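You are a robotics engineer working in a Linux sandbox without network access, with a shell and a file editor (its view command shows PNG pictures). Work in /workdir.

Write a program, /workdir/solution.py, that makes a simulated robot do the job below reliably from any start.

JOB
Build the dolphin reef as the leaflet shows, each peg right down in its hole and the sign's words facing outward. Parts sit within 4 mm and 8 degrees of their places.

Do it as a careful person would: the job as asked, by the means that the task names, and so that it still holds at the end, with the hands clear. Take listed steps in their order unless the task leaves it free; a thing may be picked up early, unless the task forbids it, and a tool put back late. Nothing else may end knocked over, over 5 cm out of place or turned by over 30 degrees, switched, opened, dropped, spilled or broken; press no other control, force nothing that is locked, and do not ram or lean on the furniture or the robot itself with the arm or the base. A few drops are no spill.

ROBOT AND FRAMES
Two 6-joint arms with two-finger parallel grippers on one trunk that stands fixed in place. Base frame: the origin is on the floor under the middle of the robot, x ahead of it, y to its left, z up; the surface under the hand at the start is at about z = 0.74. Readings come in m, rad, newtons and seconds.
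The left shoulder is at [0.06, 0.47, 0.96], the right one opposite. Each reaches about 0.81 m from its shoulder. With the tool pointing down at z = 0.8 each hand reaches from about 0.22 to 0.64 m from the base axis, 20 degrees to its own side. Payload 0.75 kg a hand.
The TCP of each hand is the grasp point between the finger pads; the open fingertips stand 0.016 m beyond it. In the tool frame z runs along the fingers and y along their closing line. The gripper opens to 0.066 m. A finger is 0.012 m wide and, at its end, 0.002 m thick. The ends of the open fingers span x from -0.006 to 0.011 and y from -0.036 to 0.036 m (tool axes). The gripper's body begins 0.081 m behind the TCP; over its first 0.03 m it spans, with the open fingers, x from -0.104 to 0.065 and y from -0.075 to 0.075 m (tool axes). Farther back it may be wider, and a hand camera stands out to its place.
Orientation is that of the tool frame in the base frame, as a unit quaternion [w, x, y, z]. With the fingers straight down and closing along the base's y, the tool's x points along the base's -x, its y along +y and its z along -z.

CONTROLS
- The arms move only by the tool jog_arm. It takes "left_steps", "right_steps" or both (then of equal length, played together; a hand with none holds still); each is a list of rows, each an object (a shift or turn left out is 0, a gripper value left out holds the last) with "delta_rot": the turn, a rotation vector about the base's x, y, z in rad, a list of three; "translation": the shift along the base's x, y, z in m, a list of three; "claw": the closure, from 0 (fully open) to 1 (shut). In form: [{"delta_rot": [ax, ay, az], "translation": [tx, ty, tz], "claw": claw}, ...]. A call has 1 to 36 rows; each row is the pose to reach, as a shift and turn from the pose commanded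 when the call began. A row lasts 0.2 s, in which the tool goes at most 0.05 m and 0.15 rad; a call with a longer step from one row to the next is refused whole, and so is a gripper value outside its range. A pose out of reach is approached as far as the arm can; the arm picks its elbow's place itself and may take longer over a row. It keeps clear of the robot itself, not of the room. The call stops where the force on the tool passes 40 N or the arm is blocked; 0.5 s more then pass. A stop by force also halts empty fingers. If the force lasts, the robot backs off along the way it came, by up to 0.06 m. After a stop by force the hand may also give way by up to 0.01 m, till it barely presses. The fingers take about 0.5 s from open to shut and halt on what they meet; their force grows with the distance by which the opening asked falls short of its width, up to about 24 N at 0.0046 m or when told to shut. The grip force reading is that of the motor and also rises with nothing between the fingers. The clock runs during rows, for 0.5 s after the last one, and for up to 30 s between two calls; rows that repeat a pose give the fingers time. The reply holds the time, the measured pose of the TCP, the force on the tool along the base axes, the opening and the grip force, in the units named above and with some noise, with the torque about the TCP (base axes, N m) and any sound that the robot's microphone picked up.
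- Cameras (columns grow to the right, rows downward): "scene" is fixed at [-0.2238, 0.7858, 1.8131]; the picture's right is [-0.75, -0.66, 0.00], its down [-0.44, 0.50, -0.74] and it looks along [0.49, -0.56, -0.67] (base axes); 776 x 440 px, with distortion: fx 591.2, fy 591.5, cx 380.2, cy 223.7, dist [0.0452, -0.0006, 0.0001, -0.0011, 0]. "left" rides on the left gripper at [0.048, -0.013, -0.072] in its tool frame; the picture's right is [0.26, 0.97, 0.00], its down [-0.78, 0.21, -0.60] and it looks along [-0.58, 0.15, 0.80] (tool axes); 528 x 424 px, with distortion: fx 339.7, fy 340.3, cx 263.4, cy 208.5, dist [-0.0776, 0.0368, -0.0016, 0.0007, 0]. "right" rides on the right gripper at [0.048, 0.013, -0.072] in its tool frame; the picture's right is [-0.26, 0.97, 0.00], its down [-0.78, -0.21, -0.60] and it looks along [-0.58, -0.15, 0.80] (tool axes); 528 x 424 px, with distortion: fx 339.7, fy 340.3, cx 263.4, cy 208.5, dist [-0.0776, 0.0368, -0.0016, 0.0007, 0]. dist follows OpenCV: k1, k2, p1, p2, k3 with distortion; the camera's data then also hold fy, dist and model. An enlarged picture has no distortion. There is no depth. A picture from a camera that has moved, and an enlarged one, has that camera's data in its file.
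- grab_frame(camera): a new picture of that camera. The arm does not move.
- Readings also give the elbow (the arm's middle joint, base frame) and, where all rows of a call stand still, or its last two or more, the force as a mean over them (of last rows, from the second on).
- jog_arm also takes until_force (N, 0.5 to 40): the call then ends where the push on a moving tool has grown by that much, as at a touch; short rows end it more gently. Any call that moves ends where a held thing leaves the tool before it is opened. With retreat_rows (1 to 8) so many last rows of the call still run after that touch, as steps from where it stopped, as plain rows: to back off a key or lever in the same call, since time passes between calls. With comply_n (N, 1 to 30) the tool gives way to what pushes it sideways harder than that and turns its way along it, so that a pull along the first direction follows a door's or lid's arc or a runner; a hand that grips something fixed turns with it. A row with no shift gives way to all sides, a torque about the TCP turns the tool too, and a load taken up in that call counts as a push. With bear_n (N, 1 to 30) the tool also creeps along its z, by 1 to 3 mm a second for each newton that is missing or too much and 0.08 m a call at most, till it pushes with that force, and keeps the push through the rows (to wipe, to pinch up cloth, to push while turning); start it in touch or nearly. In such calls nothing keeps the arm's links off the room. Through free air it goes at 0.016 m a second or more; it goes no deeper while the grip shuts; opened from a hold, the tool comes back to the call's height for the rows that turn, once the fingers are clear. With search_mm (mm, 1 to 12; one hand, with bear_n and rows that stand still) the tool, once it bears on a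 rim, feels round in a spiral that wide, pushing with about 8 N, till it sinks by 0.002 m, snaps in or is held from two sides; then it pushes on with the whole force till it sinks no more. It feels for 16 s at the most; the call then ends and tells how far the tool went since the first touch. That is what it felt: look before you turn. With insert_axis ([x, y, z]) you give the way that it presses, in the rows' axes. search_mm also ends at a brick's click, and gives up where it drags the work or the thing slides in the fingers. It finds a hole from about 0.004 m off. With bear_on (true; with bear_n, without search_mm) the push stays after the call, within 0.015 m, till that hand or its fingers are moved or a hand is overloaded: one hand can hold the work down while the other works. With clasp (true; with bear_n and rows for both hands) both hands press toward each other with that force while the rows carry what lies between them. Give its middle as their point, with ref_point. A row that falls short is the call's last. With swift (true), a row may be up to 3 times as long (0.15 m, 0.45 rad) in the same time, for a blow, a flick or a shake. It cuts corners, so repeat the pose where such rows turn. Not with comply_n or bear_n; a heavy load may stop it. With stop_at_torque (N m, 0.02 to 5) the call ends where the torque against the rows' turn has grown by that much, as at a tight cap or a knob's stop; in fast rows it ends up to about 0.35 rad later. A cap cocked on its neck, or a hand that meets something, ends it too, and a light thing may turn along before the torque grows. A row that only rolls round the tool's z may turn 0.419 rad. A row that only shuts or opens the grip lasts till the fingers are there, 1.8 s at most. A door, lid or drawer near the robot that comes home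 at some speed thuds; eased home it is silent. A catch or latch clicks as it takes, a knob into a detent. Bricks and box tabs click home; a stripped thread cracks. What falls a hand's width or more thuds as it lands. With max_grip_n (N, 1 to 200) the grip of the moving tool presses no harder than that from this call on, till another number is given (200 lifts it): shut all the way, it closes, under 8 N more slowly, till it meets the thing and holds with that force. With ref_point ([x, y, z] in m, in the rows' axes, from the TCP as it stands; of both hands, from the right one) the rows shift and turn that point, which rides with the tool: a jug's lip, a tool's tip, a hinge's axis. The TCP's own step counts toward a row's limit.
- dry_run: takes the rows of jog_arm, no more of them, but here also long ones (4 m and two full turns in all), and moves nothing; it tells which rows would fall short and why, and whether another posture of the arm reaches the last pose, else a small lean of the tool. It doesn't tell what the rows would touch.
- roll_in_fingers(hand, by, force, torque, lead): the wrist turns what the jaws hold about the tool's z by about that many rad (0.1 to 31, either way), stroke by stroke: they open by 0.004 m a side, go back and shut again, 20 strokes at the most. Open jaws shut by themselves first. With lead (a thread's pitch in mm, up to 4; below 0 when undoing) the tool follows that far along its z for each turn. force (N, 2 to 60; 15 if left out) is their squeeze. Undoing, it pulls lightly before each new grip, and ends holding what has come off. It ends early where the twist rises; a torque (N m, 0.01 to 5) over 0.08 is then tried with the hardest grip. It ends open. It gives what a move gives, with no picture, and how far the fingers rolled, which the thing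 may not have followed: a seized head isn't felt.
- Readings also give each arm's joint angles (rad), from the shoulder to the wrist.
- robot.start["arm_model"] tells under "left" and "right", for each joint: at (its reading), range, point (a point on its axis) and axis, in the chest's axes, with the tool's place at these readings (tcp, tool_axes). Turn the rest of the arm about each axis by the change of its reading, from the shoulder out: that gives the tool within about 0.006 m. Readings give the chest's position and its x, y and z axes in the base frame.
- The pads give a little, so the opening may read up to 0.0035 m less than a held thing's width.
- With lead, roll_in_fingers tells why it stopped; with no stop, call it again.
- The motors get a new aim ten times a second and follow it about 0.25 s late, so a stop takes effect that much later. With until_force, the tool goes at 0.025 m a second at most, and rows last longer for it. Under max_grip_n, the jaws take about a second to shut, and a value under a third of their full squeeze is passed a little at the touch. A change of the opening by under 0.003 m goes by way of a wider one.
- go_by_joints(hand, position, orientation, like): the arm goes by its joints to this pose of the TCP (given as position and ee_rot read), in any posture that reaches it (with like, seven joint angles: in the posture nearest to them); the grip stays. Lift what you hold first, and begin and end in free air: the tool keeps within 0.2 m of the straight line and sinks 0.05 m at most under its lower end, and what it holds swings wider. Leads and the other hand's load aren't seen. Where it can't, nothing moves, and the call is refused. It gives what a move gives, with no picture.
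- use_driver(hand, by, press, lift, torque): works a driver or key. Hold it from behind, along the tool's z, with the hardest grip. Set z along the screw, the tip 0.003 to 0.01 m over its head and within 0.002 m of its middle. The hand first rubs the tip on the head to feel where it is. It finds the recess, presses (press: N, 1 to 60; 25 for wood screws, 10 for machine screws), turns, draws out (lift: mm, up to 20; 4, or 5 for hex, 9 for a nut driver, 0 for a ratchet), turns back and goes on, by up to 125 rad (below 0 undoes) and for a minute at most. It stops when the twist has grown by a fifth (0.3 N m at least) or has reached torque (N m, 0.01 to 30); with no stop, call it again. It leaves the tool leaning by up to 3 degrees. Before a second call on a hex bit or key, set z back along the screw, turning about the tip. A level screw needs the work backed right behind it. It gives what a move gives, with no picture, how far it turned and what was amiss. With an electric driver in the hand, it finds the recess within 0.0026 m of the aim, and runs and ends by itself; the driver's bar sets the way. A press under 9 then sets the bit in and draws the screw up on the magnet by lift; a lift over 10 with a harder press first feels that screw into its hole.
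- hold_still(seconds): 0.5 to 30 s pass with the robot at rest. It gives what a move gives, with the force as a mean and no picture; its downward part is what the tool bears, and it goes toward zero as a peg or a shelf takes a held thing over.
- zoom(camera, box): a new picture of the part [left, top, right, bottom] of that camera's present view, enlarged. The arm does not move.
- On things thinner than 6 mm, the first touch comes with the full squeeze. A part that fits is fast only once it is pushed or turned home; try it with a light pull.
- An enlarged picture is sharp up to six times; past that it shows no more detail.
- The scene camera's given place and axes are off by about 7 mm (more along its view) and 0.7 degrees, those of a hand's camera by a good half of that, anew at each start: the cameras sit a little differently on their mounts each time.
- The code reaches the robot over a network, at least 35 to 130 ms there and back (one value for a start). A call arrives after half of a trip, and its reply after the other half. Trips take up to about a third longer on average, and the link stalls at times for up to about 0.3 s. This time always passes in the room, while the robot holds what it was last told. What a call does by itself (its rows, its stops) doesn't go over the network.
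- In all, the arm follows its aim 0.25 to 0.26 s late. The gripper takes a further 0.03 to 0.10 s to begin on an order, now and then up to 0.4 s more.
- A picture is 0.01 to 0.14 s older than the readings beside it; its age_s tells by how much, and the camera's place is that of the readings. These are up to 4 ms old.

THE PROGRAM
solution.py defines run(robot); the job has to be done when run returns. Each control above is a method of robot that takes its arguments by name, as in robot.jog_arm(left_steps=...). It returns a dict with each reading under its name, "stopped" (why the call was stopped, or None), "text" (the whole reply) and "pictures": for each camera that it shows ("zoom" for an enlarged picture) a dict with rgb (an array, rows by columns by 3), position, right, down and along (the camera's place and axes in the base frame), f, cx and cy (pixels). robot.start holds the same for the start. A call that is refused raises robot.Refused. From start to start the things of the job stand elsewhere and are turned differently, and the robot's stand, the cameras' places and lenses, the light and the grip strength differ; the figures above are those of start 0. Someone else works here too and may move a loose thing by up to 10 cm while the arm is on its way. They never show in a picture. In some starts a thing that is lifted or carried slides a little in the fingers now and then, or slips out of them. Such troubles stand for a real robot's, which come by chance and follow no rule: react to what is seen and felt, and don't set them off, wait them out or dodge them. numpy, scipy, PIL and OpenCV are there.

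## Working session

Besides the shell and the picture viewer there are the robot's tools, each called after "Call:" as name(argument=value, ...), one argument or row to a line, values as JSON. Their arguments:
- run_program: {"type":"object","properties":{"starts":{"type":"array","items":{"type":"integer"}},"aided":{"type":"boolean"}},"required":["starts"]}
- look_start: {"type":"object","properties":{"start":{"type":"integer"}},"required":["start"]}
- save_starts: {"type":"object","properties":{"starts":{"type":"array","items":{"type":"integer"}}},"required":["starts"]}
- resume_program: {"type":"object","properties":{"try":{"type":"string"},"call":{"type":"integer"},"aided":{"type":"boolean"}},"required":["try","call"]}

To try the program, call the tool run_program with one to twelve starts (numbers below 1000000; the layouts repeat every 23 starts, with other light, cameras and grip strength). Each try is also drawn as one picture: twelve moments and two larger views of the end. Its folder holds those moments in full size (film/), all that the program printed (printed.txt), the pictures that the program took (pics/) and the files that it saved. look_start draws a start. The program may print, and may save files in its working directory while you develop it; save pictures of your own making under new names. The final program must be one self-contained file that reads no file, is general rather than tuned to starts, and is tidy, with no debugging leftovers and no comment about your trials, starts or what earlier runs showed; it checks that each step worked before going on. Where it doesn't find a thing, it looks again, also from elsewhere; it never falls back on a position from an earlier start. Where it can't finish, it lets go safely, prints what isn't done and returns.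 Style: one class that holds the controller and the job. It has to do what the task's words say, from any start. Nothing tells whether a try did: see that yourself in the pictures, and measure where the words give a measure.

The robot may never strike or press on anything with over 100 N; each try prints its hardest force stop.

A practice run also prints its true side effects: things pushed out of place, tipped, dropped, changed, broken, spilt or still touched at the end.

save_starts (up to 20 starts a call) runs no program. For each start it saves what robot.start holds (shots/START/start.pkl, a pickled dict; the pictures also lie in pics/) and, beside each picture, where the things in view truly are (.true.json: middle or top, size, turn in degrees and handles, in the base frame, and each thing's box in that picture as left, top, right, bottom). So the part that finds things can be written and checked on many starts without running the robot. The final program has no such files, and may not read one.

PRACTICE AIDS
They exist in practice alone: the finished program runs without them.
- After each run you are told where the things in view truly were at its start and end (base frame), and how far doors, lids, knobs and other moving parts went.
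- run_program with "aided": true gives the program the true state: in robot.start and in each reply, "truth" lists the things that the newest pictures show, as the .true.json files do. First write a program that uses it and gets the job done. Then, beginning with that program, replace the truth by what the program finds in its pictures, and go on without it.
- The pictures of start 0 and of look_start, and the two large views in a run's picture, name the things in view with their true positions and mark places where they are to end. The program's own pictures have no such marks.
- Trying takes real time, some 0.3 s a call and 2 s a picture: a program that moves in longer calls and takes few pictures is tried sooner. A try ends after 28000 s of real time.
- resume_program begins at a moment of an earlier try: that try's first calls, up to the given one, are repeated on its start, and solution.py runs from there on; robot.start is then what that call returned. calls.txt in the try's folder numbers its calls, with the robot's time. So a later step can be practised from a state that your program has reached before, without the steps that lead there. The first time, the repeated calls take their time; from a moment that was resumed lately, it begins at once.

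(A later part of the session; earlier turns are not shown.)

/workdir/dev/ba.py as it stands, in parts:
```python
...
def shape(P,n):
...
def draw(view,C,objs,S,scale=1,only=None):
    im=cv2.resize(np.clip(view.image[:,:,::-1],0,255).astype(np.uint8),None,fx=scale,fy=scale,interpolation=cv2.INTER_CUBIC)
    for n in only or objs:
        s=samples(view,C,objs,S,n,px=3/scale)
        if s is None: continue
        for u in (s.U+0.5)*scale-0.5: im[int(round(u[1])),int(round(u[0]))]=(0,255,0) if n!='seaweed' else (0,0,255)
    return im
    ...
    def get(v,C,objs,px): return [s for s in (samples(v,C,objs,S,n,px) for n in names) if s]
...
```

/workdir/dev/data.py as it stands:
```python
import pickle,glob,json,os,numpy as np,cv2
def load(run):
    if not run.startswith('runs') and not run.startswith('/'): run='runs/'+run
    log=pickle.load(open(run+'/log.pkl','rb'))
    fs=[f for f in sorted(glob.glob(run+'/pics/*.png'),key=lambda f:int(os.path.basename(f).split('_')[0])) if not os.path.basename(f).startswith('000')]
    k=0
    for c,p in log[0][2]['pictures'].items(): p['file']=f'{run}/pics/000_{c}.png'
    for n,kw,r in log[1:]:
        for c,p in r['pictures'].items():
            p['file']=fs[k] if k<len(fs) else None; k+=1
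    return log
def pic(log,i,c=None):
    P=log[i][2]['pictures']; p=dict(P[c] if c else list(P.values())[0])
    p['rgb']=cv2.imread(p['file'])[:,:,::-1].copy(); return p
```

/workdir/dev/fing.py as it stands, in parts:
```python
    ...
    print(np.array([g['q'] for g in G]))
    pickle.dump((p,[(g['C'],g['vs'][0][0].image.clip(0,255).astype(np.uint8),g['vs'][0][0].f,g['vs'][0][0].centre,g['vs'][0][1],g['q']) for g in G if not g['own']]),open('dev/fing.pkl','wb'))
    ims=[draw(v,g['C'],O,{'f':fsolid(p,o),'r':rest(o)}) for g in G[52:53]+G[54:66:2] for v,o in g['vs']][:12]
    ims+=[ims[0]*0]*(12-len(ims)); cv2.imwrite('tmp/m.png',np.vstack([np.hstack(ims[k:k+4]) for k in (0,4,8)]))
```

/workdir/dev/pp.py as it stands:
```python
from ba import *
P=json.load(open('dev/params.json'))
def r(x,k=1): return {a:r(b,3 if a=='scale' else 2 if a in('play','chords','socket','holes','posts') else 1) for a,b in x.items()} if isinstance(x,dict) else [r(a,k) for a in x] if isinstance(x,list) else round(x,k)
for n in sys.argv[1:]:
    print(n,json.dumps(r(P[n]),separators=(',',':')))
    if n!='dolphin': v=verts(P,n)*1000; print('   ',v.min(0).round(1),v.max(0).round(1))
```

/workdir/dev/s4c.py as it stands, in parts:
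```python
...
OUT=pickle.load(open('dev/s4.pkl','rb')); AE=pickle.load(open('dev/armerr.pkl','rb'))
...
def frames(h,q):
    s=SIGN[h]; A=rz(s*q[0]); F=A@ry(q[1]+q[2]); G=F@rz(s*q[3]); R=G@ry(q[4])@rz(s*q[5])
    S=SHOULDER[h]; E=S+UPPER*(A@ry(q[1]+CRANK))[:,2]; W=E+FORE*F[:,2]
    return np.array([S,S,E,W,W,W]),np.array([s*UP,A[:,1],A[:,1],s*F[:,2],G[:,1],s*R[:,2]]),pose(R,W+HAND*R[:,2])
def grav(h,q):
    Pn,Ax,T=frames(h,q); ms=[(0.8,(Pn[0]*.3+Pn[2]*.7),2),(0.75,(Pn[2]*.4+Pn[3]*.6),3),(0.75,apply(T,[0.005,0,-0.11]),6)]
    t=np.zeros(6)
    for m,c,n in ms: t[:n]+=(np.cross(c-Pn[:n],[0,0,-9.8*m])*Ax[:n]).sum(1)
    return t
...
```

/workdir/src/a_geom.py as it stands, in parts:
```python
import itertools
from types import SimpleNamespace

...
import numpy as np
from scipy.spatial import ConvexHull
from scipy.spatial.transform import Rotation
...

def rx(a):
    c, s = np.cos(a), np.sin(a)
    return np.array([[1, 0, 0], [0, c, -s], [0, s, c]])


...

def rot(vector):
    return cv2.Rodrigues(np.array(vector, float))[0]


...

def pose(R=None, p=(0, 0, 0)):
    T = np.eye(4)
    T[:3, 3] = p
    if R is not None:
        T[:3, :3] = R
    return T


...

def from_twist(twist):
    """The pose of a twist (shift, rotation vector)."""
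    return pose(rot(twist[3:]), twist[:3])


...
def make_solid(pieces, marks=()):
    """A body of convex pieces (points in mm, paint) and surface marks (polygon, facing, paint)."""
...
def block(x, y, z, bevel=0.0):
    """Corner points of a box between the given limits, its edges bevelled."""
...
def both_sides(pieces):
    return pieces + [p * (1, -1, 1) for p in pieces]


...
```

```bash
cd /workdir && cat > dev/s4f.py <<'E'
from s4c import *
np.set_printoptions(precision=2,suppress=True,linewidth=200)
for R,(out,objs) in OUT.items():
    tau=[];e=[];G=[]
    for o in out:
        Pn,Ax,T=frames('right',o['q']); tau.append((np.cross(Ax,T[:3,3]-Pn)@o['F'])+Ax@o['M']); e.append(o['qc']-o['q']); G.append(grav('right',o['q']))
    tau,e,G=map(np.array,(tau,e,G))
    for j in range(6):
        A=np.column_stack([tau[:,j],G[:,j],np.ones(len(e))]); c=np.linalg.lstsq(A,e[:,j],rcond=None)[0]
        print(R,j,'kp %.0f'%(1/c[0]),'sag/Nm',c[1:]*1000,'res',(e[:,j]-A@c).std()*1000,'tau range',np.percentile(tau[:,j],[2,25,50,75,98]),'G',G[0,j].round(2))
    for j in (0,1,2,3,4): print(j,tau[1+20*j:21+20*j,j])
    B=[k for k,o in enumerate(out) if o['tag']=='B']
    print(np.column_stack([G[B,1],e[B,1]*1000,tau[B,1],G[B,2],e[B,2]*1000,tau[B,2]]).T)
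E
OMP_NUM_THREADS=1 python3 dev/s4f.py
```

```text
008_start3 0 kp -4433 sag/Nm [0. 0.] res 2.20141707545315 tau range [-1.47 -0.37  0.11  0.62  1.75] G 0.0
008_start3 1 kp -914 sag/Nm [  4.62 -60.69] res 9.877835956146749 tau range [-2.5  -0.97 -0.07  1.27  3.16] G 8.74
008_start3 2 kp -1435 sag/Nm [-7.88 22.19] res 4.290591705609998 tau range [-4.89 -2.39  0.02  2.85  5.88] G 3.57
008_start3 3 kp -1000 sag/Nm [-12.64   1.63] res 3.0118228154916697 tau range [-0.64 -0.2   0.03  0.16  0.43] G -0.23
008_start3 4 kp -1458 sag/Nm [-4.63  0.  ] res 3.7204730796763807 tau range [-3.58 -1.36  0.06  1.91  4.35] G 0.09
008_start3 5 kp -22 sag/Nm [30.92 -0.96] res 3.9742315122524445 tau range [-0.1  -0.04 -0.01  0.02  0.09] G -0.0
0 [ 0.95  0.34  1.66 -0.18  0.15  1.86  1.41 -0.64  0.05 -0.56  0.18  0.83  0.78  1.76  1.    0.11  0.06 -0.56 -1.27  0.49]
1 [-0.75 -2.11 -0.64 -0.38  1.15  0.6   1.77 -0.29 -1.31  1.37  2.47 -0.93  2.49  0.91  0.68  3.15  0.67  2.93 -1.35  0.46]
2 [ 0.02 -3.55 -1.49 -1.89 -3.   -2.44  1.91 -0.12  5.3   5.04  2.64  3.31  4.25  2.72  1.54 -1.02 -2.6  -0.69 -1.58 -3.35]
3 [ 0.35  0.25  0.05 -0.17 -0.13  0.35  0.08  0.29 -0.32  0.07 -0.24  0.46 -0.16 -0.15  0.35 -0.18 -0.15  0.04 -0.28  0.13]
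4 [-0.02 -2.81 -0.5  -2.68  0.29  1.27  0.37  0.59 -0.64  0.25 -0.23  4.1   2.47  2.64  0.04 -1.99 -1.53  1.54 -1.92 -0.19]
[[  8.95   7.5    6.87   8.23   6.48   7.34   8.45   8.26   8.44   6.64   7.59   7.26   6.59   6.66   8.29   5.48   7.54   7.82   6.96   8.63   8.25   6.6 ]
 [-12.38 -45.8  -43.15  -4.61 -35.2   -4.58 -11.62 -52.17  -6.73 -40.03  -5.77 -39.77 -41.32  -6.81  -4.98 -31.93  -5.97  -3.91 -42.44  -6.01 -47.57 -39.53]
 [  3.07  -0.73  -0.73   2.22   0.5    1.72   2.2    4.35  -1.94   0.05  -0.09   1.18   0.9   -2.9    1.97  -0.08   1.14   0.88   0.14   1.84   0.73  -0.07]
 [  3.7    3.6    3.59   3.63   3.43   3.65   3.78   3.62   3.69   3.52   3.69   3.5    3.59   3.4    3.84   3.56   3.6    3.67   3.66   3.7    3.56   3.49]
 [ -3.77   5.7    5.02 -17.77  -4.84 -16.9   -9.48  -9.8  -11.6   -4.98 -11.26  -6.7    2.33   2.81 -14.94  -2.32 -21.18 -14.42   2.76 -15.66   4.28   3.47]
 [  6.89  -5.2   -5.4    6.04  -4.25   5.75   6.01   2.84  -1.96  -4.83   3.12  -3.46  -3.77  -2.92   5.7   -4.46   5.02   4.18  -3.81   5.85  -3.21  -4.75]]
008_start12 0 kp -1694 sag/Nm [0.   0.02] res 2.126637223475343 tau range [-1.35 -0.5   0.08  0.48  1.44] G 0.0
008_start12 1 kp -504 sag/Nm [  4.55 -57.54] res 11.32597531918591 tau range [-1.7  -0.62  0.11  0.87  2.93] G 8.26
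008_start12 2 kp -951 sag/Nm [-14.16  42.87] res 3.310591967001628 tau range [-4.92 -1.59  0.43  1.94  5.73] G 3.47
008_start12 3 kp -419 sag/Nm [-15.21   0.4 ] res 3.02558368552465 tau range [-0.56 -0.2  -0.01  0.14  0.45] G -0.24
008_start12 4 kp -7938 sag/Nm [-11.6    0.91] res 4.30744142787923 tau range [-3.59 -1.01  0.14  1.55  3.98] G 0.06
008_start12 5 kp -74 sag/Nm [-237.99   -0.41] res 3.4455705350694146 tau range [-0.09 -0.03  0.    0.03  0.09] G -0.0
0 [ 0.49  1.24  0.45  0.2   0.09  1.65  1.21  0.49  0.23  0.44  1.18  0.87  0.83  0.83  0.99 -0.22  0.18  0.06  0.77 -0.51]
1 [-0.31 -2.   -0.71  1.07 -1.06  1.79 -1.31  1.98  0.71 -0.41  2.29  0.18  3.11  2.55  3.63  0.78  2.36  0.61  1.13 -1.49]
2 [-3.59 -0.36  0.45 -0.4  -2.88  1.46  3.19  2.66  1.13  3.94  0.22  0.02  1.88  4.43  2.19 -0.43 -1.25 -3.51 -3.33 -1.95]
3 [ 0.19  0.24 -0.1  -0.55  0.18  0.13 -0.14 -0.09  0.22  0.03  0.14  0.09  0.05  0.26 -0.   -0.26  0.04 -0.25 -0.27  0.19]
4 [-2.33 -1.76  0.39 -0.05 -1.74  0.38  1.31  2.23 -0.81  0.42 -0.72 -0.93  0.94  1.42 -0.32 -1.63  1.53  0.46 -2.19 -0.77]
[[  8.6    6.86   6.43   7.81   5.93   6.5    7.82   7.5    8.23   5.96   6.97   6.77   5.69   6.41   7.64   4.74   7.05   7.5    6.25   8.75   7.8    5.96]
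 [ -9.75 -44.72 -40.64  -3.57 -40.65  -6.1   -4.54 -46.93  -6.26 -40.49  -4.73 -40.09 -39.55  -1.39  -0.76 -35.05  -4.51  -5.61 -45.23  -5.09 -49.8  -40.22]
 [  2.91  -0.99  -0.04   1.68   0.31   0.77   0.46   1.73   2.11   0.41  -0.17   2.32   1.1    0.14   0.97   0.35   0.58   1.24  -0.21   3.05  -0.6   -0.04]
 [  3.62   3.56   3.54   3.55   3.37   3.57   3.71   3.56   3.6    3.47   3.59   3.4    3.44   3.41   3.77   3.53   3.55   3.59   3.61   3.62   3.45   3.42]
 [ -7.47   1.88  -5.06 -17.44   3.01  -9.66 -12.89  -5.29 -13.33   2.25  -8.12   0.12   3.68 -17.32 -23.33  -0.82 -15.33 -11.52   5.18 -15.08   5.83   1.85]
 [  6.68  -5.62  -4.92   5.71  -4.37   3.72   3.87  -1.93   5.82  -4.42   2.79  -2.72  -3.56   3.7    4.94  -4.3    3.91   4.77  -4.92   6.76  -5.78  -4.8 ]]
```

```bash
cd /workdir && cat > dev/fing2.py <<'E'
from ba import *
p,G=pickle.load(open('dev/fing.pkl','rb'))
def hand(o,side=1):
    wedge=[(x,y+o,z) for z,xs,ys in ((16,(-.5,9.45),(0,1.7)),(-45,(-22.6,21.8),(6.15,28.3))) for x in xs for y in ys]
    root=[(x,y+o,z) for z,xs in ((-43,(-22,24)),(-50,(-25,30)),(-60,(-28,30)),(-81,(-22,27))) for x in xs for y in (6,29)]
    P=both_sides([np.array(wedge),np.array(root)])+[block((-33,38),(-75,75),(-104,-81),4),block((-25,28),(-50,50),(-175,-104),8),block((-104,-60),(-23,23),(-130,-84),8),block((-80,-25),(-30,30),(-140,-105),8),block((45,65),(side*15-9,side*15+9),(-92,-68),4)]
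    return make_solid([(x,'black') for x in P])
ims=[]
for k in (0,2,4,6,10,12,14,16,18,20,30,32):
    C,im,f,c,o,q=G[k]; v=SimpleNamespace(image=np.clip(255*(im/255.)**0.6,0,255),f=f,centre=c,size=np.array([528,424]),mask=None)
    ims.append(draw(v,C,{'f':np.eye(4)},{'f':hand(o)})); cv2.putText(ims[-1],'%d %.2f'%(k,q),(5,15),0,0.5,(0,0,255))
cv2.imwrite('tmp/m.png',np.vstack([np.hstack(ims[k:k+4]) for k in (0,4,8)]))
E
OMP_NUM_THREADS=1 python3 dev/fing2.py; python3 dev/pp.py orange pink seaweed dolphin turtle dl ds tall short
```

```text
orange {"foot":[14.0,6.7],"bevel":0.5,"branches":[[[-0.1,5.0,3.8],[0.0,48.0,3.8]],[[0.3,9.3,2.4],[13.7,20.9,4.3],[24.8,25.5,2.9],[27.1,35.9,3.8]],[[13.0,19.8,3.8],[16.0,42.0,3.8]]]}
    [-30.9  -6.  -13. ] [30.9  6.  51.8]
pink {"foot":[14.0,6.9],"bevel":0.3,"branches":[[[-0.1,5.0,3.9],[-0.0,37.0,4.0]],[[2.2,8.9,4.0],[12.0,34.0,4.0]],[[4.2,8.8,3.8],[14.3,16.4,4.1],[21.1,25.1,3.9]]]}
    [-25.  -6. -13.] [25.  6. 41.]
seaweed {"foot":[13.9,6.5],"bevel":1.0,"branches":[[[0.0,4.3,3.5],[-0.0,66.0,3.5]],[[-0.3,5.6,3.4],[10.0,19.6,3.4],[9.0,33.5,3.5],[15.0,49.8,3.6]]]}
    [-18.6  -6.  -13. ] [18.6  6.  69.5]
dolphin {"collar":[6.1,6.0],"body":[[-55.1,0,-8.2,2.5,0.3],[-43.5,0,-0.9,3.5,4.0],[-37.1,0,3.4,4.9,5.6],[-25.7,0,10.4,8.2,9.0],[-16.3,0,14.3,9.9,10.7],[-5.2,0,17.9,11.2,12.6],[3.8,0,20.6,11.9,13.0],[12.0,0,23.1,11.5,12.2],[22.1,0,24.4,10.3,11.4],[28.6,0,25.4,8.7,9.7],[30.6,0,25.2,7.7,8.5],[37.9,0,24.9,3.8,3.2],[45.6,0,26.1,1.5,1.5]],"fin":[[-5.0,0,29.2,11.2,2.9],[-12.4,0,36.1,6.2,1.9],[-18.4,0,38.7,3.7,1.5],[-22.2,0,39.7,1.7,1.2]],"flipper":[[15.2,7.9,16.2,5.9,3.3],[10.6,16.2,10.8,4.2,2.0],[4.5,23.3,5.1,0.5,1.0],[3.0,20.5,-0.7,1.1,0.3]],"fluke":[[-48.8,-0.5,-5.2,6.1,2.6],[-52.7,7.9,-7.6,4.5,2.2],[-56.5,13.6,-9.4,2.4,1.7],[-61.1,18.5,-11.3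,0.6,0.7]],"chords":[[0.27,0.31],[0.39,0.38]]}
turtle {"collar":[6.0,6.1],"shell":[[-25.8,0,11.5,2.3,1.9],[-23.1,0,12.6,6.7,3.6],[-18.3,0,13.5,11.9,5.8],[-8.7,0,14.7,16.6,8.6],[-1.8,0,14.9,17.9,9.8],[5.8,0,14.8,16.9,9.2],[14.7,0,14.4,13.8,6.5],[18.8,0,14.6,7.4,4.8],[20.3,0,15.0,5.1,3.9]],"head":[[18.6,0,14.2,5.1,4.5],[23.4,0,14.0,4.3,3.7],[29.7,0,15.9,5.2,4.4],[33.1,0,16.4,3.5,3.0],[34.3,0,16.3,1.7,1.8]],"flipper":[[14.6,10.4,11.5,4.7,3.3],[16.7,20.0,10.2,4.2,2.6],[16.1,25.5,9.2,4.1,2.2],[12.4,29.5,8.3,2.8,1.7],[5.2,34.0,7.0,0.5,0.8]],"leg":[[-17.3,10.3,10.7,5.2,2.9],[-23.4,15.7,8.8,5.0,2.0],[-30.4,16.8,7.0,1.1,1.0]],"chords":[[0.04,0.01],[0.26,0.09]]}
    [-31.5 -34.2 -13. ] [34.3 34.2 24.7]
dl {"scale":1.257,"offset":[-0.1,-1.9]}
    [-77.6 -30.2 -16.9] [57.5 30.2 48.1]
ds {"scale":0.772,"offset":[0.1,1.7]}
    [-47.5 -18.6 -13. ] [35.4 18.6 32.4]
tall {"back":[[-27.8,0],[-21.0,15.7],[-17.1,32.0],[-14.7,51.5],[-14.0,74.7],[-14.7,96.9],[-14.2,112.1],[-12.1,119.5],[-7.3,124.9],[9.3,124.8],[20.1,123.2],[25.6,119.6],[27.6,116.3],[30.0,110.3],[29.0,104.7]],"front":[[24.7,0],[16.4,15.4],[11.9,33.6],[10.0,56.1],[10.1,77.7],[11.9,97.4],[14.2,103.1],[15.6,104.3],[16.7,105.3],[19.5,105.8],[20.8,105.3],[22.4,103.2],[23.7,101.4],[25.0,101.0],[26.6,101.6]],"stripe":[[-18.7,1.9],[-9.1,32.1],[-4.2,109.9],[9.5,117.9],[-11.6,1.9],[-2.2,31.6],[2.8,106.3],[16.5,113.8]],"bevel":1.3,"socket":[0.57,8.45]}
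    [-27.8  -9.1 -13. ] [ 30.    9.1 125. ]
short {"back":[[-28.1,0],[-22.3,6.1],[-17.5,14.6],[-15.0,23.8],[-14.3,32.0],[-14.9,45.9],[-13.4,51.1],[-7.8,57.8],[7.7,57.7],[16.7,56.7],[23.6,54.1],[26.7,50.6],[29.7,42.7],[28.8,38.1]],"front":[[24.2,0],[16.3,4.4],[10.8,12.6],[9.4,22.6],[11.0,31.4],[13.5,35.9],[15.6,37.9],[17.6,39.0],[18.6,38.9],[19.5,38.9],[21.3,37.7],[22.4,35.3],[24.4,34.0],[26.2,34.7]],"stripe":[[-18.9,2.6],[-9.8,14.2],[-4.7,42.7],[9.5,50.9],[-11.8,2.6],[-2.9,13.9],[1.8,38.8],[16.5,46.8]],"bevel":1.3,"socket":[0.27,8.4]}
    [-28.1  -9.1 -13. ] [29.7  9.1 58. ]
```

View /workdir/tmp/m.png

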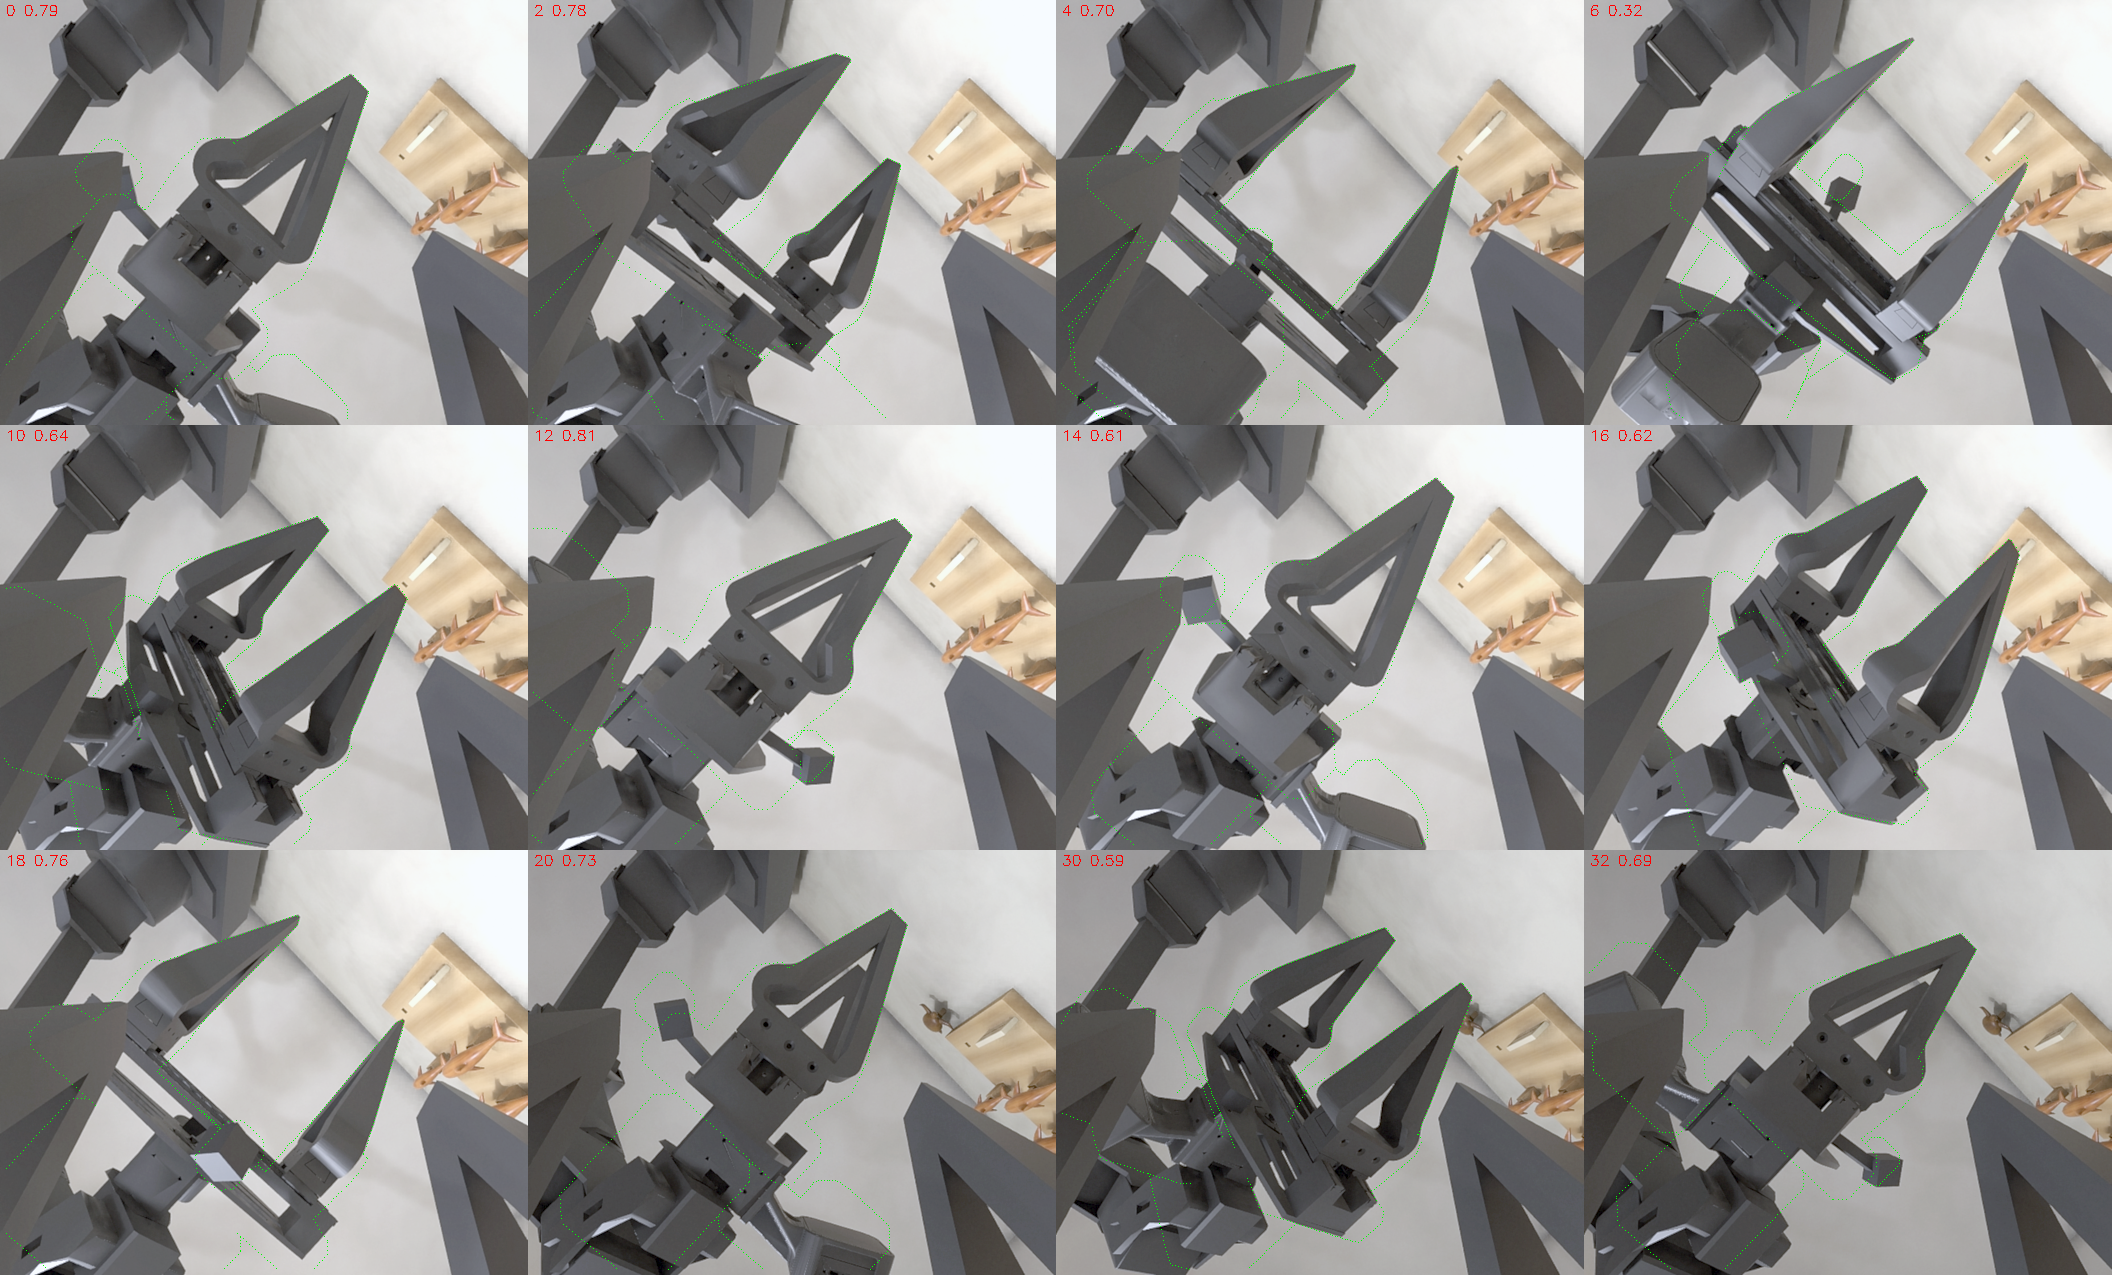

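```bash
cd /workdir && python3 - <<'E'
import re,json
s=open('src/a_geom.py').read()
a=s.index('def rx(a):'); b=s.index('def rot(vector)')
s=s[:a]+'''def turn(axis, angle):
    """Rotation matrices about the axis 0, 1 or 2; the angle may be an array."""
    i, j = (axis + 1) % 3, (axis + 2) % 3
    R = np.zeros(np.shape(angle) + (3, 3))
    R[..., axis, axis] = 1
    R[..., i, i] = R[..., j, j] = np.cos(angle)
    R[..., j, i], R[..., i, j] = np.sin(angle), -np.sin(angle)
    return R


rx, ry, rz = (functools.partial(turn, axis) for axis in range(3))


'''+s[b:]
a=s.index('def pose(R=None'); b=s.index('def from_twist')
s=s[:a]+'''def pose(R, p=(0, 0, 0)):
    T = np.zeros(np.broadcast_shapes(np.shape(R)[:-2], np.shape(p)[:-1]) + (4, 4))
    T[..., :3, :3], T[..., :3, 3], T[..., 3, 3] = R, p, 1
    return T


def shift(x, y, z):
    return pose(np.eye(3), np.stack(np.broadcast_arrays(x, y, z), -1))


def inv(T):
    R = np.swapaxes(T[..., :3, :3], -1, -2)
    return pose(R, -(R @ T[..., :3, 3:])[..., 0])


def apply(T, points):
    """Points carried by a pose; a stack of poses gives a stack of point sets."""
    if T.ndim == 2:
        return np.asarray(points) @ T[:3, :3].T + T[:3, 3]
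    return np.asarray(points) @ np.swapaxes(T[..., :3, :3], -1, -2) + T[..., None, :3, 3]


'''+s[b:]
s=s.replace('import itertools\n','import functools\nimport itertools\n').replace('from scipy.spatial import ConvexHull','from scipy.ndimage import map_coordinates\nfrom scipy.spatial import ConvexHull')
s=s.replace('''    return cv2.Rodrigues(np.array(vector, float))[0]''','''    return Rotation.from_rotvec(vector).as_matrix()''')
open('src/a_geom.py','w').write(s)
P=json.load(open('dev/params.json'))
P['dolphin']['flipper']=[[15.2,7.9,16.2,5.9,3.3],[10.6,16.2,10.8,4.2,2.0],[3.0,24.5,4.0,0.8,0.8]]
P['dolphin']['body'][-1][0]+=1
json.dump(P,open('dev/params.json','w'))
E
ONLY=dolphin,dl,ds OMP_NUM_THREADS=1 python3 dev/ba_run.py 2,2 1,2; python3 dev/pp.py dolphin base boardL boardR sign medium dm
python3 - <<'E'
import json,glob,numpy as np
for s in range(23):
    T={}
    for f in glob.glob(f'/workdir/shots/{s}/pics/*.true.json')+glob.glob(f'/workdir/shots/{s}/*.true.json'):
        d=json.load(open(f)); d=d if isinstance(d,list) else d.get('things',d)
        for t in d: T[t['name']]=t
    o='%2d '%s
    for n in ('reef base','green seaweed','short wave','medium wave','tall wave','pegged turtle','large leaping dolphin'):
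        if n in T:
            c=T[n]['centre']; o+='%s(%.2f,%5.2f,%4d|%.2f)%s '%(n[:3],c[0],c[1],T[n]['yaw'],np.hypot(c[0]-.06,abs(c[1])-.47),'*' if T[n]['tilt'] else ' ')
        else: o+=' '*27
    print(o)
E
```

```text
2 2.0  ora 0.12/0.70 pin 0.19/0.65 sea 0.22/0.73 tal 0.26/0.80 med 0.31/0.78 sho 0.24/0.80 tur 0.18/0.66 sig 0.25/0.49 dl 0.24/0.60 dm 0.24/0.52 ds 0.23/0.57 bas 0.26/0.72 boa 0.27/0.81 boa 0.19/0.67 pp [0.12 0.13] 13s
1 2.0  ora 0.09/0.70 pin 0.12/0.63 sea 0.15/0.74 tal 0.22/0.78 med 0.21/0.76 sho 0.19/0.77 tur 0.15/0.66 sig 0.25/0.47 dl 0.21/0.60 dm 0.19/0.52 ds 0.21/0.56 bas 0.22/0.70 boa 0.13/0.80 boa 0.15/0.65 pp [0.12 0.14] 15s
dolphin {"collar":[6.1,6.0],"body":[[-55.1,0,-8.2,2.4,0.4],[-43.3,0,-0.8,3.6,4.0],[-37.1,0,3.4,4.9,5.6],[-25.7,0,10.4,8.2,9.0],[-16.4,0,14.3,9.9,10.6],[-5.0,0,18.0,11.2,12.6],[3.9,0,20.6,12.0,13.0],[12.0,0,23.2,11.5,12.1],[22.1,0,24.4,10.3,11.4],[28.6,0,25.4,8.7,9.7],[30.5,0,25.2,7.7,8.6],[37.9,0,24.9,3.8,3.1],[45.6,0,26.1,1.5,1.6]],"fin":[[-4.7,0,29.0,11.4,2.9],[-12.7,0,36.3,6.1,1.9],[-18.5,0,38.8,3.6,1.5],[-22.2,0,39.7,1.7,1.2]],"flipper":[[15.3,7.9,16.1,6.0,3.3],[10.5,16.5,10.6,4.3,1.9],[4.0,23.9,4.8,0.5,0.9]],"fluke":[[-48.8,-0.5,-5.2,6.2,2.6],[-52.9,8.3,-7.7,4.4,2.2],[-56.7,13.8,-9.5,2.4,1.7],[-61.1,18.5,-11.3,0.6,0.7]],"chords":[[0.21,0.36],[0.32,0.39]]}
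base {"rim":[[168.7,21.8],[161.4,48.0],[142.7,70.3],[112.0,86.5],[74.5,95.1],[33.1,98.4],[-38.7,99.4],[-80.4,96.2],[-118.6,86.6],[-147.8,69.1],[-162.8,46.4],[-167.8,23.0],[-167.4,-20.1],[-162.6,-45.3],[-148.2,-68.7],[-119.5,-87.2],[-81.6,-97.5],[-37.8,-101.0],[29.3,-98.1],[72.6,-92.6],[108.6,-82.1],[137.6,-65.2],[155.7,-43.7],[165.7,-17.3]],"bevel":2.4,"play":0.32,"holes":[[-132.93,-7.6],[-77.91,28.48],[-14.99,62.62],[65.06,55.74],[115.27,-11.31],[27.18,-11.37],[-64.67,-49.52],[37.4,-69.45]]}
    [-167.8 -101.   -42. ] [168.7  99.4   0. ]
boardL {"play":1.01,"holes":[[-50,-85],[50,-85],[-50,0],[50,0],[-50,85],[50,85]]}
    [-100. -115.  -20.] [100. 115.   0.]
boardR {"play":1.0,"holes":[[-57.81,-84.98],[58.17,-85.02]],"posts":[[-0.05,90.04],[-52.02,5.11],[76.13,5.04]],"post":[9.9,8.9]}
    [-100. -115.  -20.] [100. 115.  28.]
sign {"bevel":1.2}
    [-38.  -4. -13.] [38.  4. 26.]
medium {"back":[[-28.0,0],[-21.6,10.7],[-17.2,24.0],[-14.5,41.9],[-14.3,58.4],[-15.0,76.0],[-13.0,85.3],[-7.7,91.8],[9.2,91.7],[17.8,90.4],[23.5,88.1],[27.8,82.8],[29.8,74.7],[27.7,69.8]],"front":[[24.5,0],[15.7,10.6],[11.4,23.2],[9.6,41.0],[10.6,59.4],[12.9,68.4],[15.3,71.7],[17.3,72.7],[17.8,72.8],[19.8,72.8],[22.0,70.7],[21.9,70.0],[23.6,68.2],[25.3,68.2]],"stripe":[[-19.0,2.2],[-9.5,23.2],[-4.4,76.9],[9.4,85.0],[-11.9,2.2],[-2.6,22.8],[2.5,73.2],[16.4,80.9]],"bevel":1.3,"socket":[0.24,8.38]}
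    [-28.   -9.1 -13. ] [29.8  9.1 92. ]
dm {"scale":1.0,"offset":[0,0]}
    [-61.7 -24.2 -13. ] [45.9 24.2 39.7]
 0 ree(0.55,-0.06, -90|0.64)  gre(0.35, 0.39, 110|0.30)  sho(0.69, 0.40, -50|0.63)* med(0.68, 0.18, -84|0.69)  tal(0.55, 0.42,  -5|0.49)* peg(0.31,-0.12,-140|0.43)  lar(0.57,-0.40, -96|0.51)  
 1 ree(0.55,-0.01, -90|0.67)  gre(0.36, 0.28, -57|0.36)  sho(0.67, 0.19, 172|0.67)  med(0.71, 0.30,-110|0.68)  tal(0.36, 0.06, -71|0.51)  peg(0.30,-0.40, -50|0.25)  lar(0.67,-0.31, -95|0.63)  
 2                            gre(0.41, 0.39,  67|0.36)  sho(0.75, 0.35, -59|0.70)  med(0.72, 0.19,  13|0.72)  tal(0.59, 0.37, 164|0.54)  peg(0.72,-0.38,-106|0.66)  lar(0.60,-0.41,-106|0.54)  
 3 ree(0.55,-0.01, -90|0.67)  gre(0.58, 0.46, 136|0.52)  sho(0.69, 0.30, 122|0.65)  med(0.67, 0.19,   0|0.67)  tal(0.63, 0.48,  91|0.57)* peg(0.72,-0.27,-108|0.69)  lar(0.62,-0.34, -81|0.57)  
 4 ree(0.55,-0.11, -90|0.61)  gre(0.57, 0.34, -33|0.53)  sho(0.73, 0.29, -13|0.69)  med(0.40,-0.03,-122|0.56)  tal(0.29, 0.07,  43|0.46)  peg(0.26,-0.21,  53|0.33)  lar(0.66,-0.46, -90|0.60)  
 5 ree(0.55,-0.06, -90|0.64)  gre(0.36, 0.34,-145|0.33)  sho(0.67, 0.39, -13|0.61)* med(0.30, 0.26, 116|0.32)  tal(0.56, 0.43,  95|0.50)* peg(0.30,-0.45,  98|0.24)  lar(0.59,-0.36, -92|0.54)  
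 6                            gre(0.55, 0.43, -76|0.49)  sho(0.73, 0.32, -11|0.68)  med(0.71, 0.43,  58|0.65)  tal(0.74, 0.26,  33|0.72)  peg(0.44,-0.50, -92|0.38)  lar(0.61,-0.29, -84|0.58)  
 7 ree(0.55,-0.01, -90|0.67)  gre(0.37, 0.08, -47|0.50)  sho(0.45, 0.19, 177|0.48)  med(0.36, 0.01, 144|0.55)  tal(0.54, 0.51,-179|0.48)* peg(0.37,-0.15, -68|0.44)  lar(0.61,-0.38,-101|0.56)  
 8 ree(0.60,-0.06, -90|0.68)  gre(0.41, 0.10,-179|0.51)  sho(0.34, 0.34,-122|0.31)  med(0.75, 0.29,   6|0.72)  tal(0.77, 0.36, -47|0.72)  peg(0.39,-0.30,-134|0.37)  lar(0.70,-0.38, -81|0.65)  
 9 ree(0.55,-0.06, -90|0.64)  gre(0.30, 0.28,  87|0.31)  sho(0.68, 0.24, -92|0.66)  med(0.48, 0.41,-127|0.42)  tal(0.71, 0.31, 175|0.67)  peg(0.34,-0.12, 157|0.45)  lar(0.64,-0.39, -80|0.59)  
10 ree(0.55,-0.06, -90|0.64)  gre(0.51, 0.42, 131|0.45)  sho(0.36, 0.33, -77|0.33)  med(0.40, 0.14, 102|0.47)  tal(0.67, 0.35,  91|0.63)  peg(0.34,-0.03, 117|0.52)  lar(0.58,-0.42, -98|0.53)  
11 ree(0.55,-0.06, -90|0.64)  gre(0.37, 0.07,  89|0.51)  sho(0.74, 0.28, -56|0.70)  med(0.66, 0.24, 105|0.64)* tal(0.48, 0.41,  83|0.43)  peg(0.35,-0.51,  -2|0.30)* lar(0.55,-0.37, -91|0.50)  
12 ree(0.55,-0.06, -90|0.64)  gre(0.51, 0.41,  76|0.45)  sho(0.68, 0.16, -72|0.69)  med(0.70, 0.33, 101|0.66)  tal(0.41, 0.41, -37|0.35)  peg(0.48,-0.50, 112|0.42)  lar(0.70,-0.40, -83|0.65)  
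13 ree(0.55,-0.01, -90|0.67)  gre(0.69, 0.24, 157|0.67)  sho(0.39, 0.12,-104|0.48)  med(0.45, 0.45, 148|0.39)  tal(0.58, 0.46, -48|0.52)  peg(0.28,-0.02,  70|0.50)  lar(0.59,-0.30, -62|0.56)  
14 ree(0.55,-0.06, -90|0.64)  gre(0.53, 0.43,   5|0.47)  sho(0.40, 0.18,  65|0.44)  med(0.71, 0.30, 153|0.68)  tal(0.45, 0.40, -11|0.39)  peg(0.31,-0.54,-114|0.26)* lar(0.50,-0.35, -71|0.45)  
15 ree(0.55,-0.06, -90|0.64)  gre(0.56, 0.13,-163|0.60)  sho(0.29, 0.03, -26|0.49)  med(0.61, 0.42,-171|0.55)  tal(0.32, 0.21, 173|0.36)* peg(0.39,-0.05, -81|0.54)  lar(0.54,-0.42,-117|0.49)  
16 ree(0.55,-0.06, -90|0.64)  gre(0.33, 0.08,  31|0.48)  sho(0.52, 0.41,-118|0.47)  med(0.68, 0.31,  84|0.64)  tal(0.24, 0.14, -61|0.37)  peg(0.27,-0.36,  22|0.24)  lar(0.68,-0.38, -85|0.63)  
17 ree(0.55,-0.06, -90|0.64)  gre(0.73, 0.38,  -9|0.67)  sho(0.70, 0.31, -43|0.66)  med(0.32, 0.31,  84|0.31)* tal(0.33, 0.14, -21|0.43)  peg(0.38,-0.19,  33|0.42)  lar(0.66,-0.39, -72|0.60)  
18 ree(0.55,-0.06, -90|0.64)  gre(0.69, 0.17,-155|0.69)  sho(0.64, 0.41,  73|0.58)  med(0.43, 0.40, 111|0.38)  tal(0.73, 0.29, -74|0.69)* peg(0.46,-0.57, 131|0.41)  lar(0.68,-0.35, -85|0.63)  
19 ree(0.55,-0.01, -90|0.67)  gre(0.72, 0.28,-124|0.68)  sho(0.40,-0.10,  43|0.50)  med(0.73, 0.32,  62|0.68)* tal(0.36, 0.32, 106|0.34)  peg(0.28,-0.23, -72|0.33)  lar(0.65,-0.35,-108|0.60)  
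20 ree(0.55,-0.06, -90|0.64)  gre(0.64, 0.41,-146|0.59)  sho(0.36, 0.35, -56|0.33)  med(0.73, 0.23,  10|0.71)  tal(0.74, 0.36,-101|0.69)  peg(0.41,-0.41, 134|0.36)* lar(0.66,-0.36, -93|0.61)  
21 ree(0.55,-0.06, -90|0.64)  gre(0.55, 0.40, 157|0.49)  sho(0.69, 0.14,  94|0.71)* med(0.27, 0.07,  17|0.46)  tal(0.69, 0.31,  73|0.66)  peg(0.33,-0.08,  19|0.47)  lar(0.65,-0.38, -89|0.60)  
22 ree(0.55,-0.01, -90|0.67)  gre(0.72, 0.28, -89|0.68)  sho(0.73, 0.35,-129|0.69)  med(0.38, 0.10,-119|0.49)  tal(0.28, 0.40,  71|0.23)  peg(0.35,-0.13, 106|0.45)  lar(0.68,-0.33, -76|0.64)  
```

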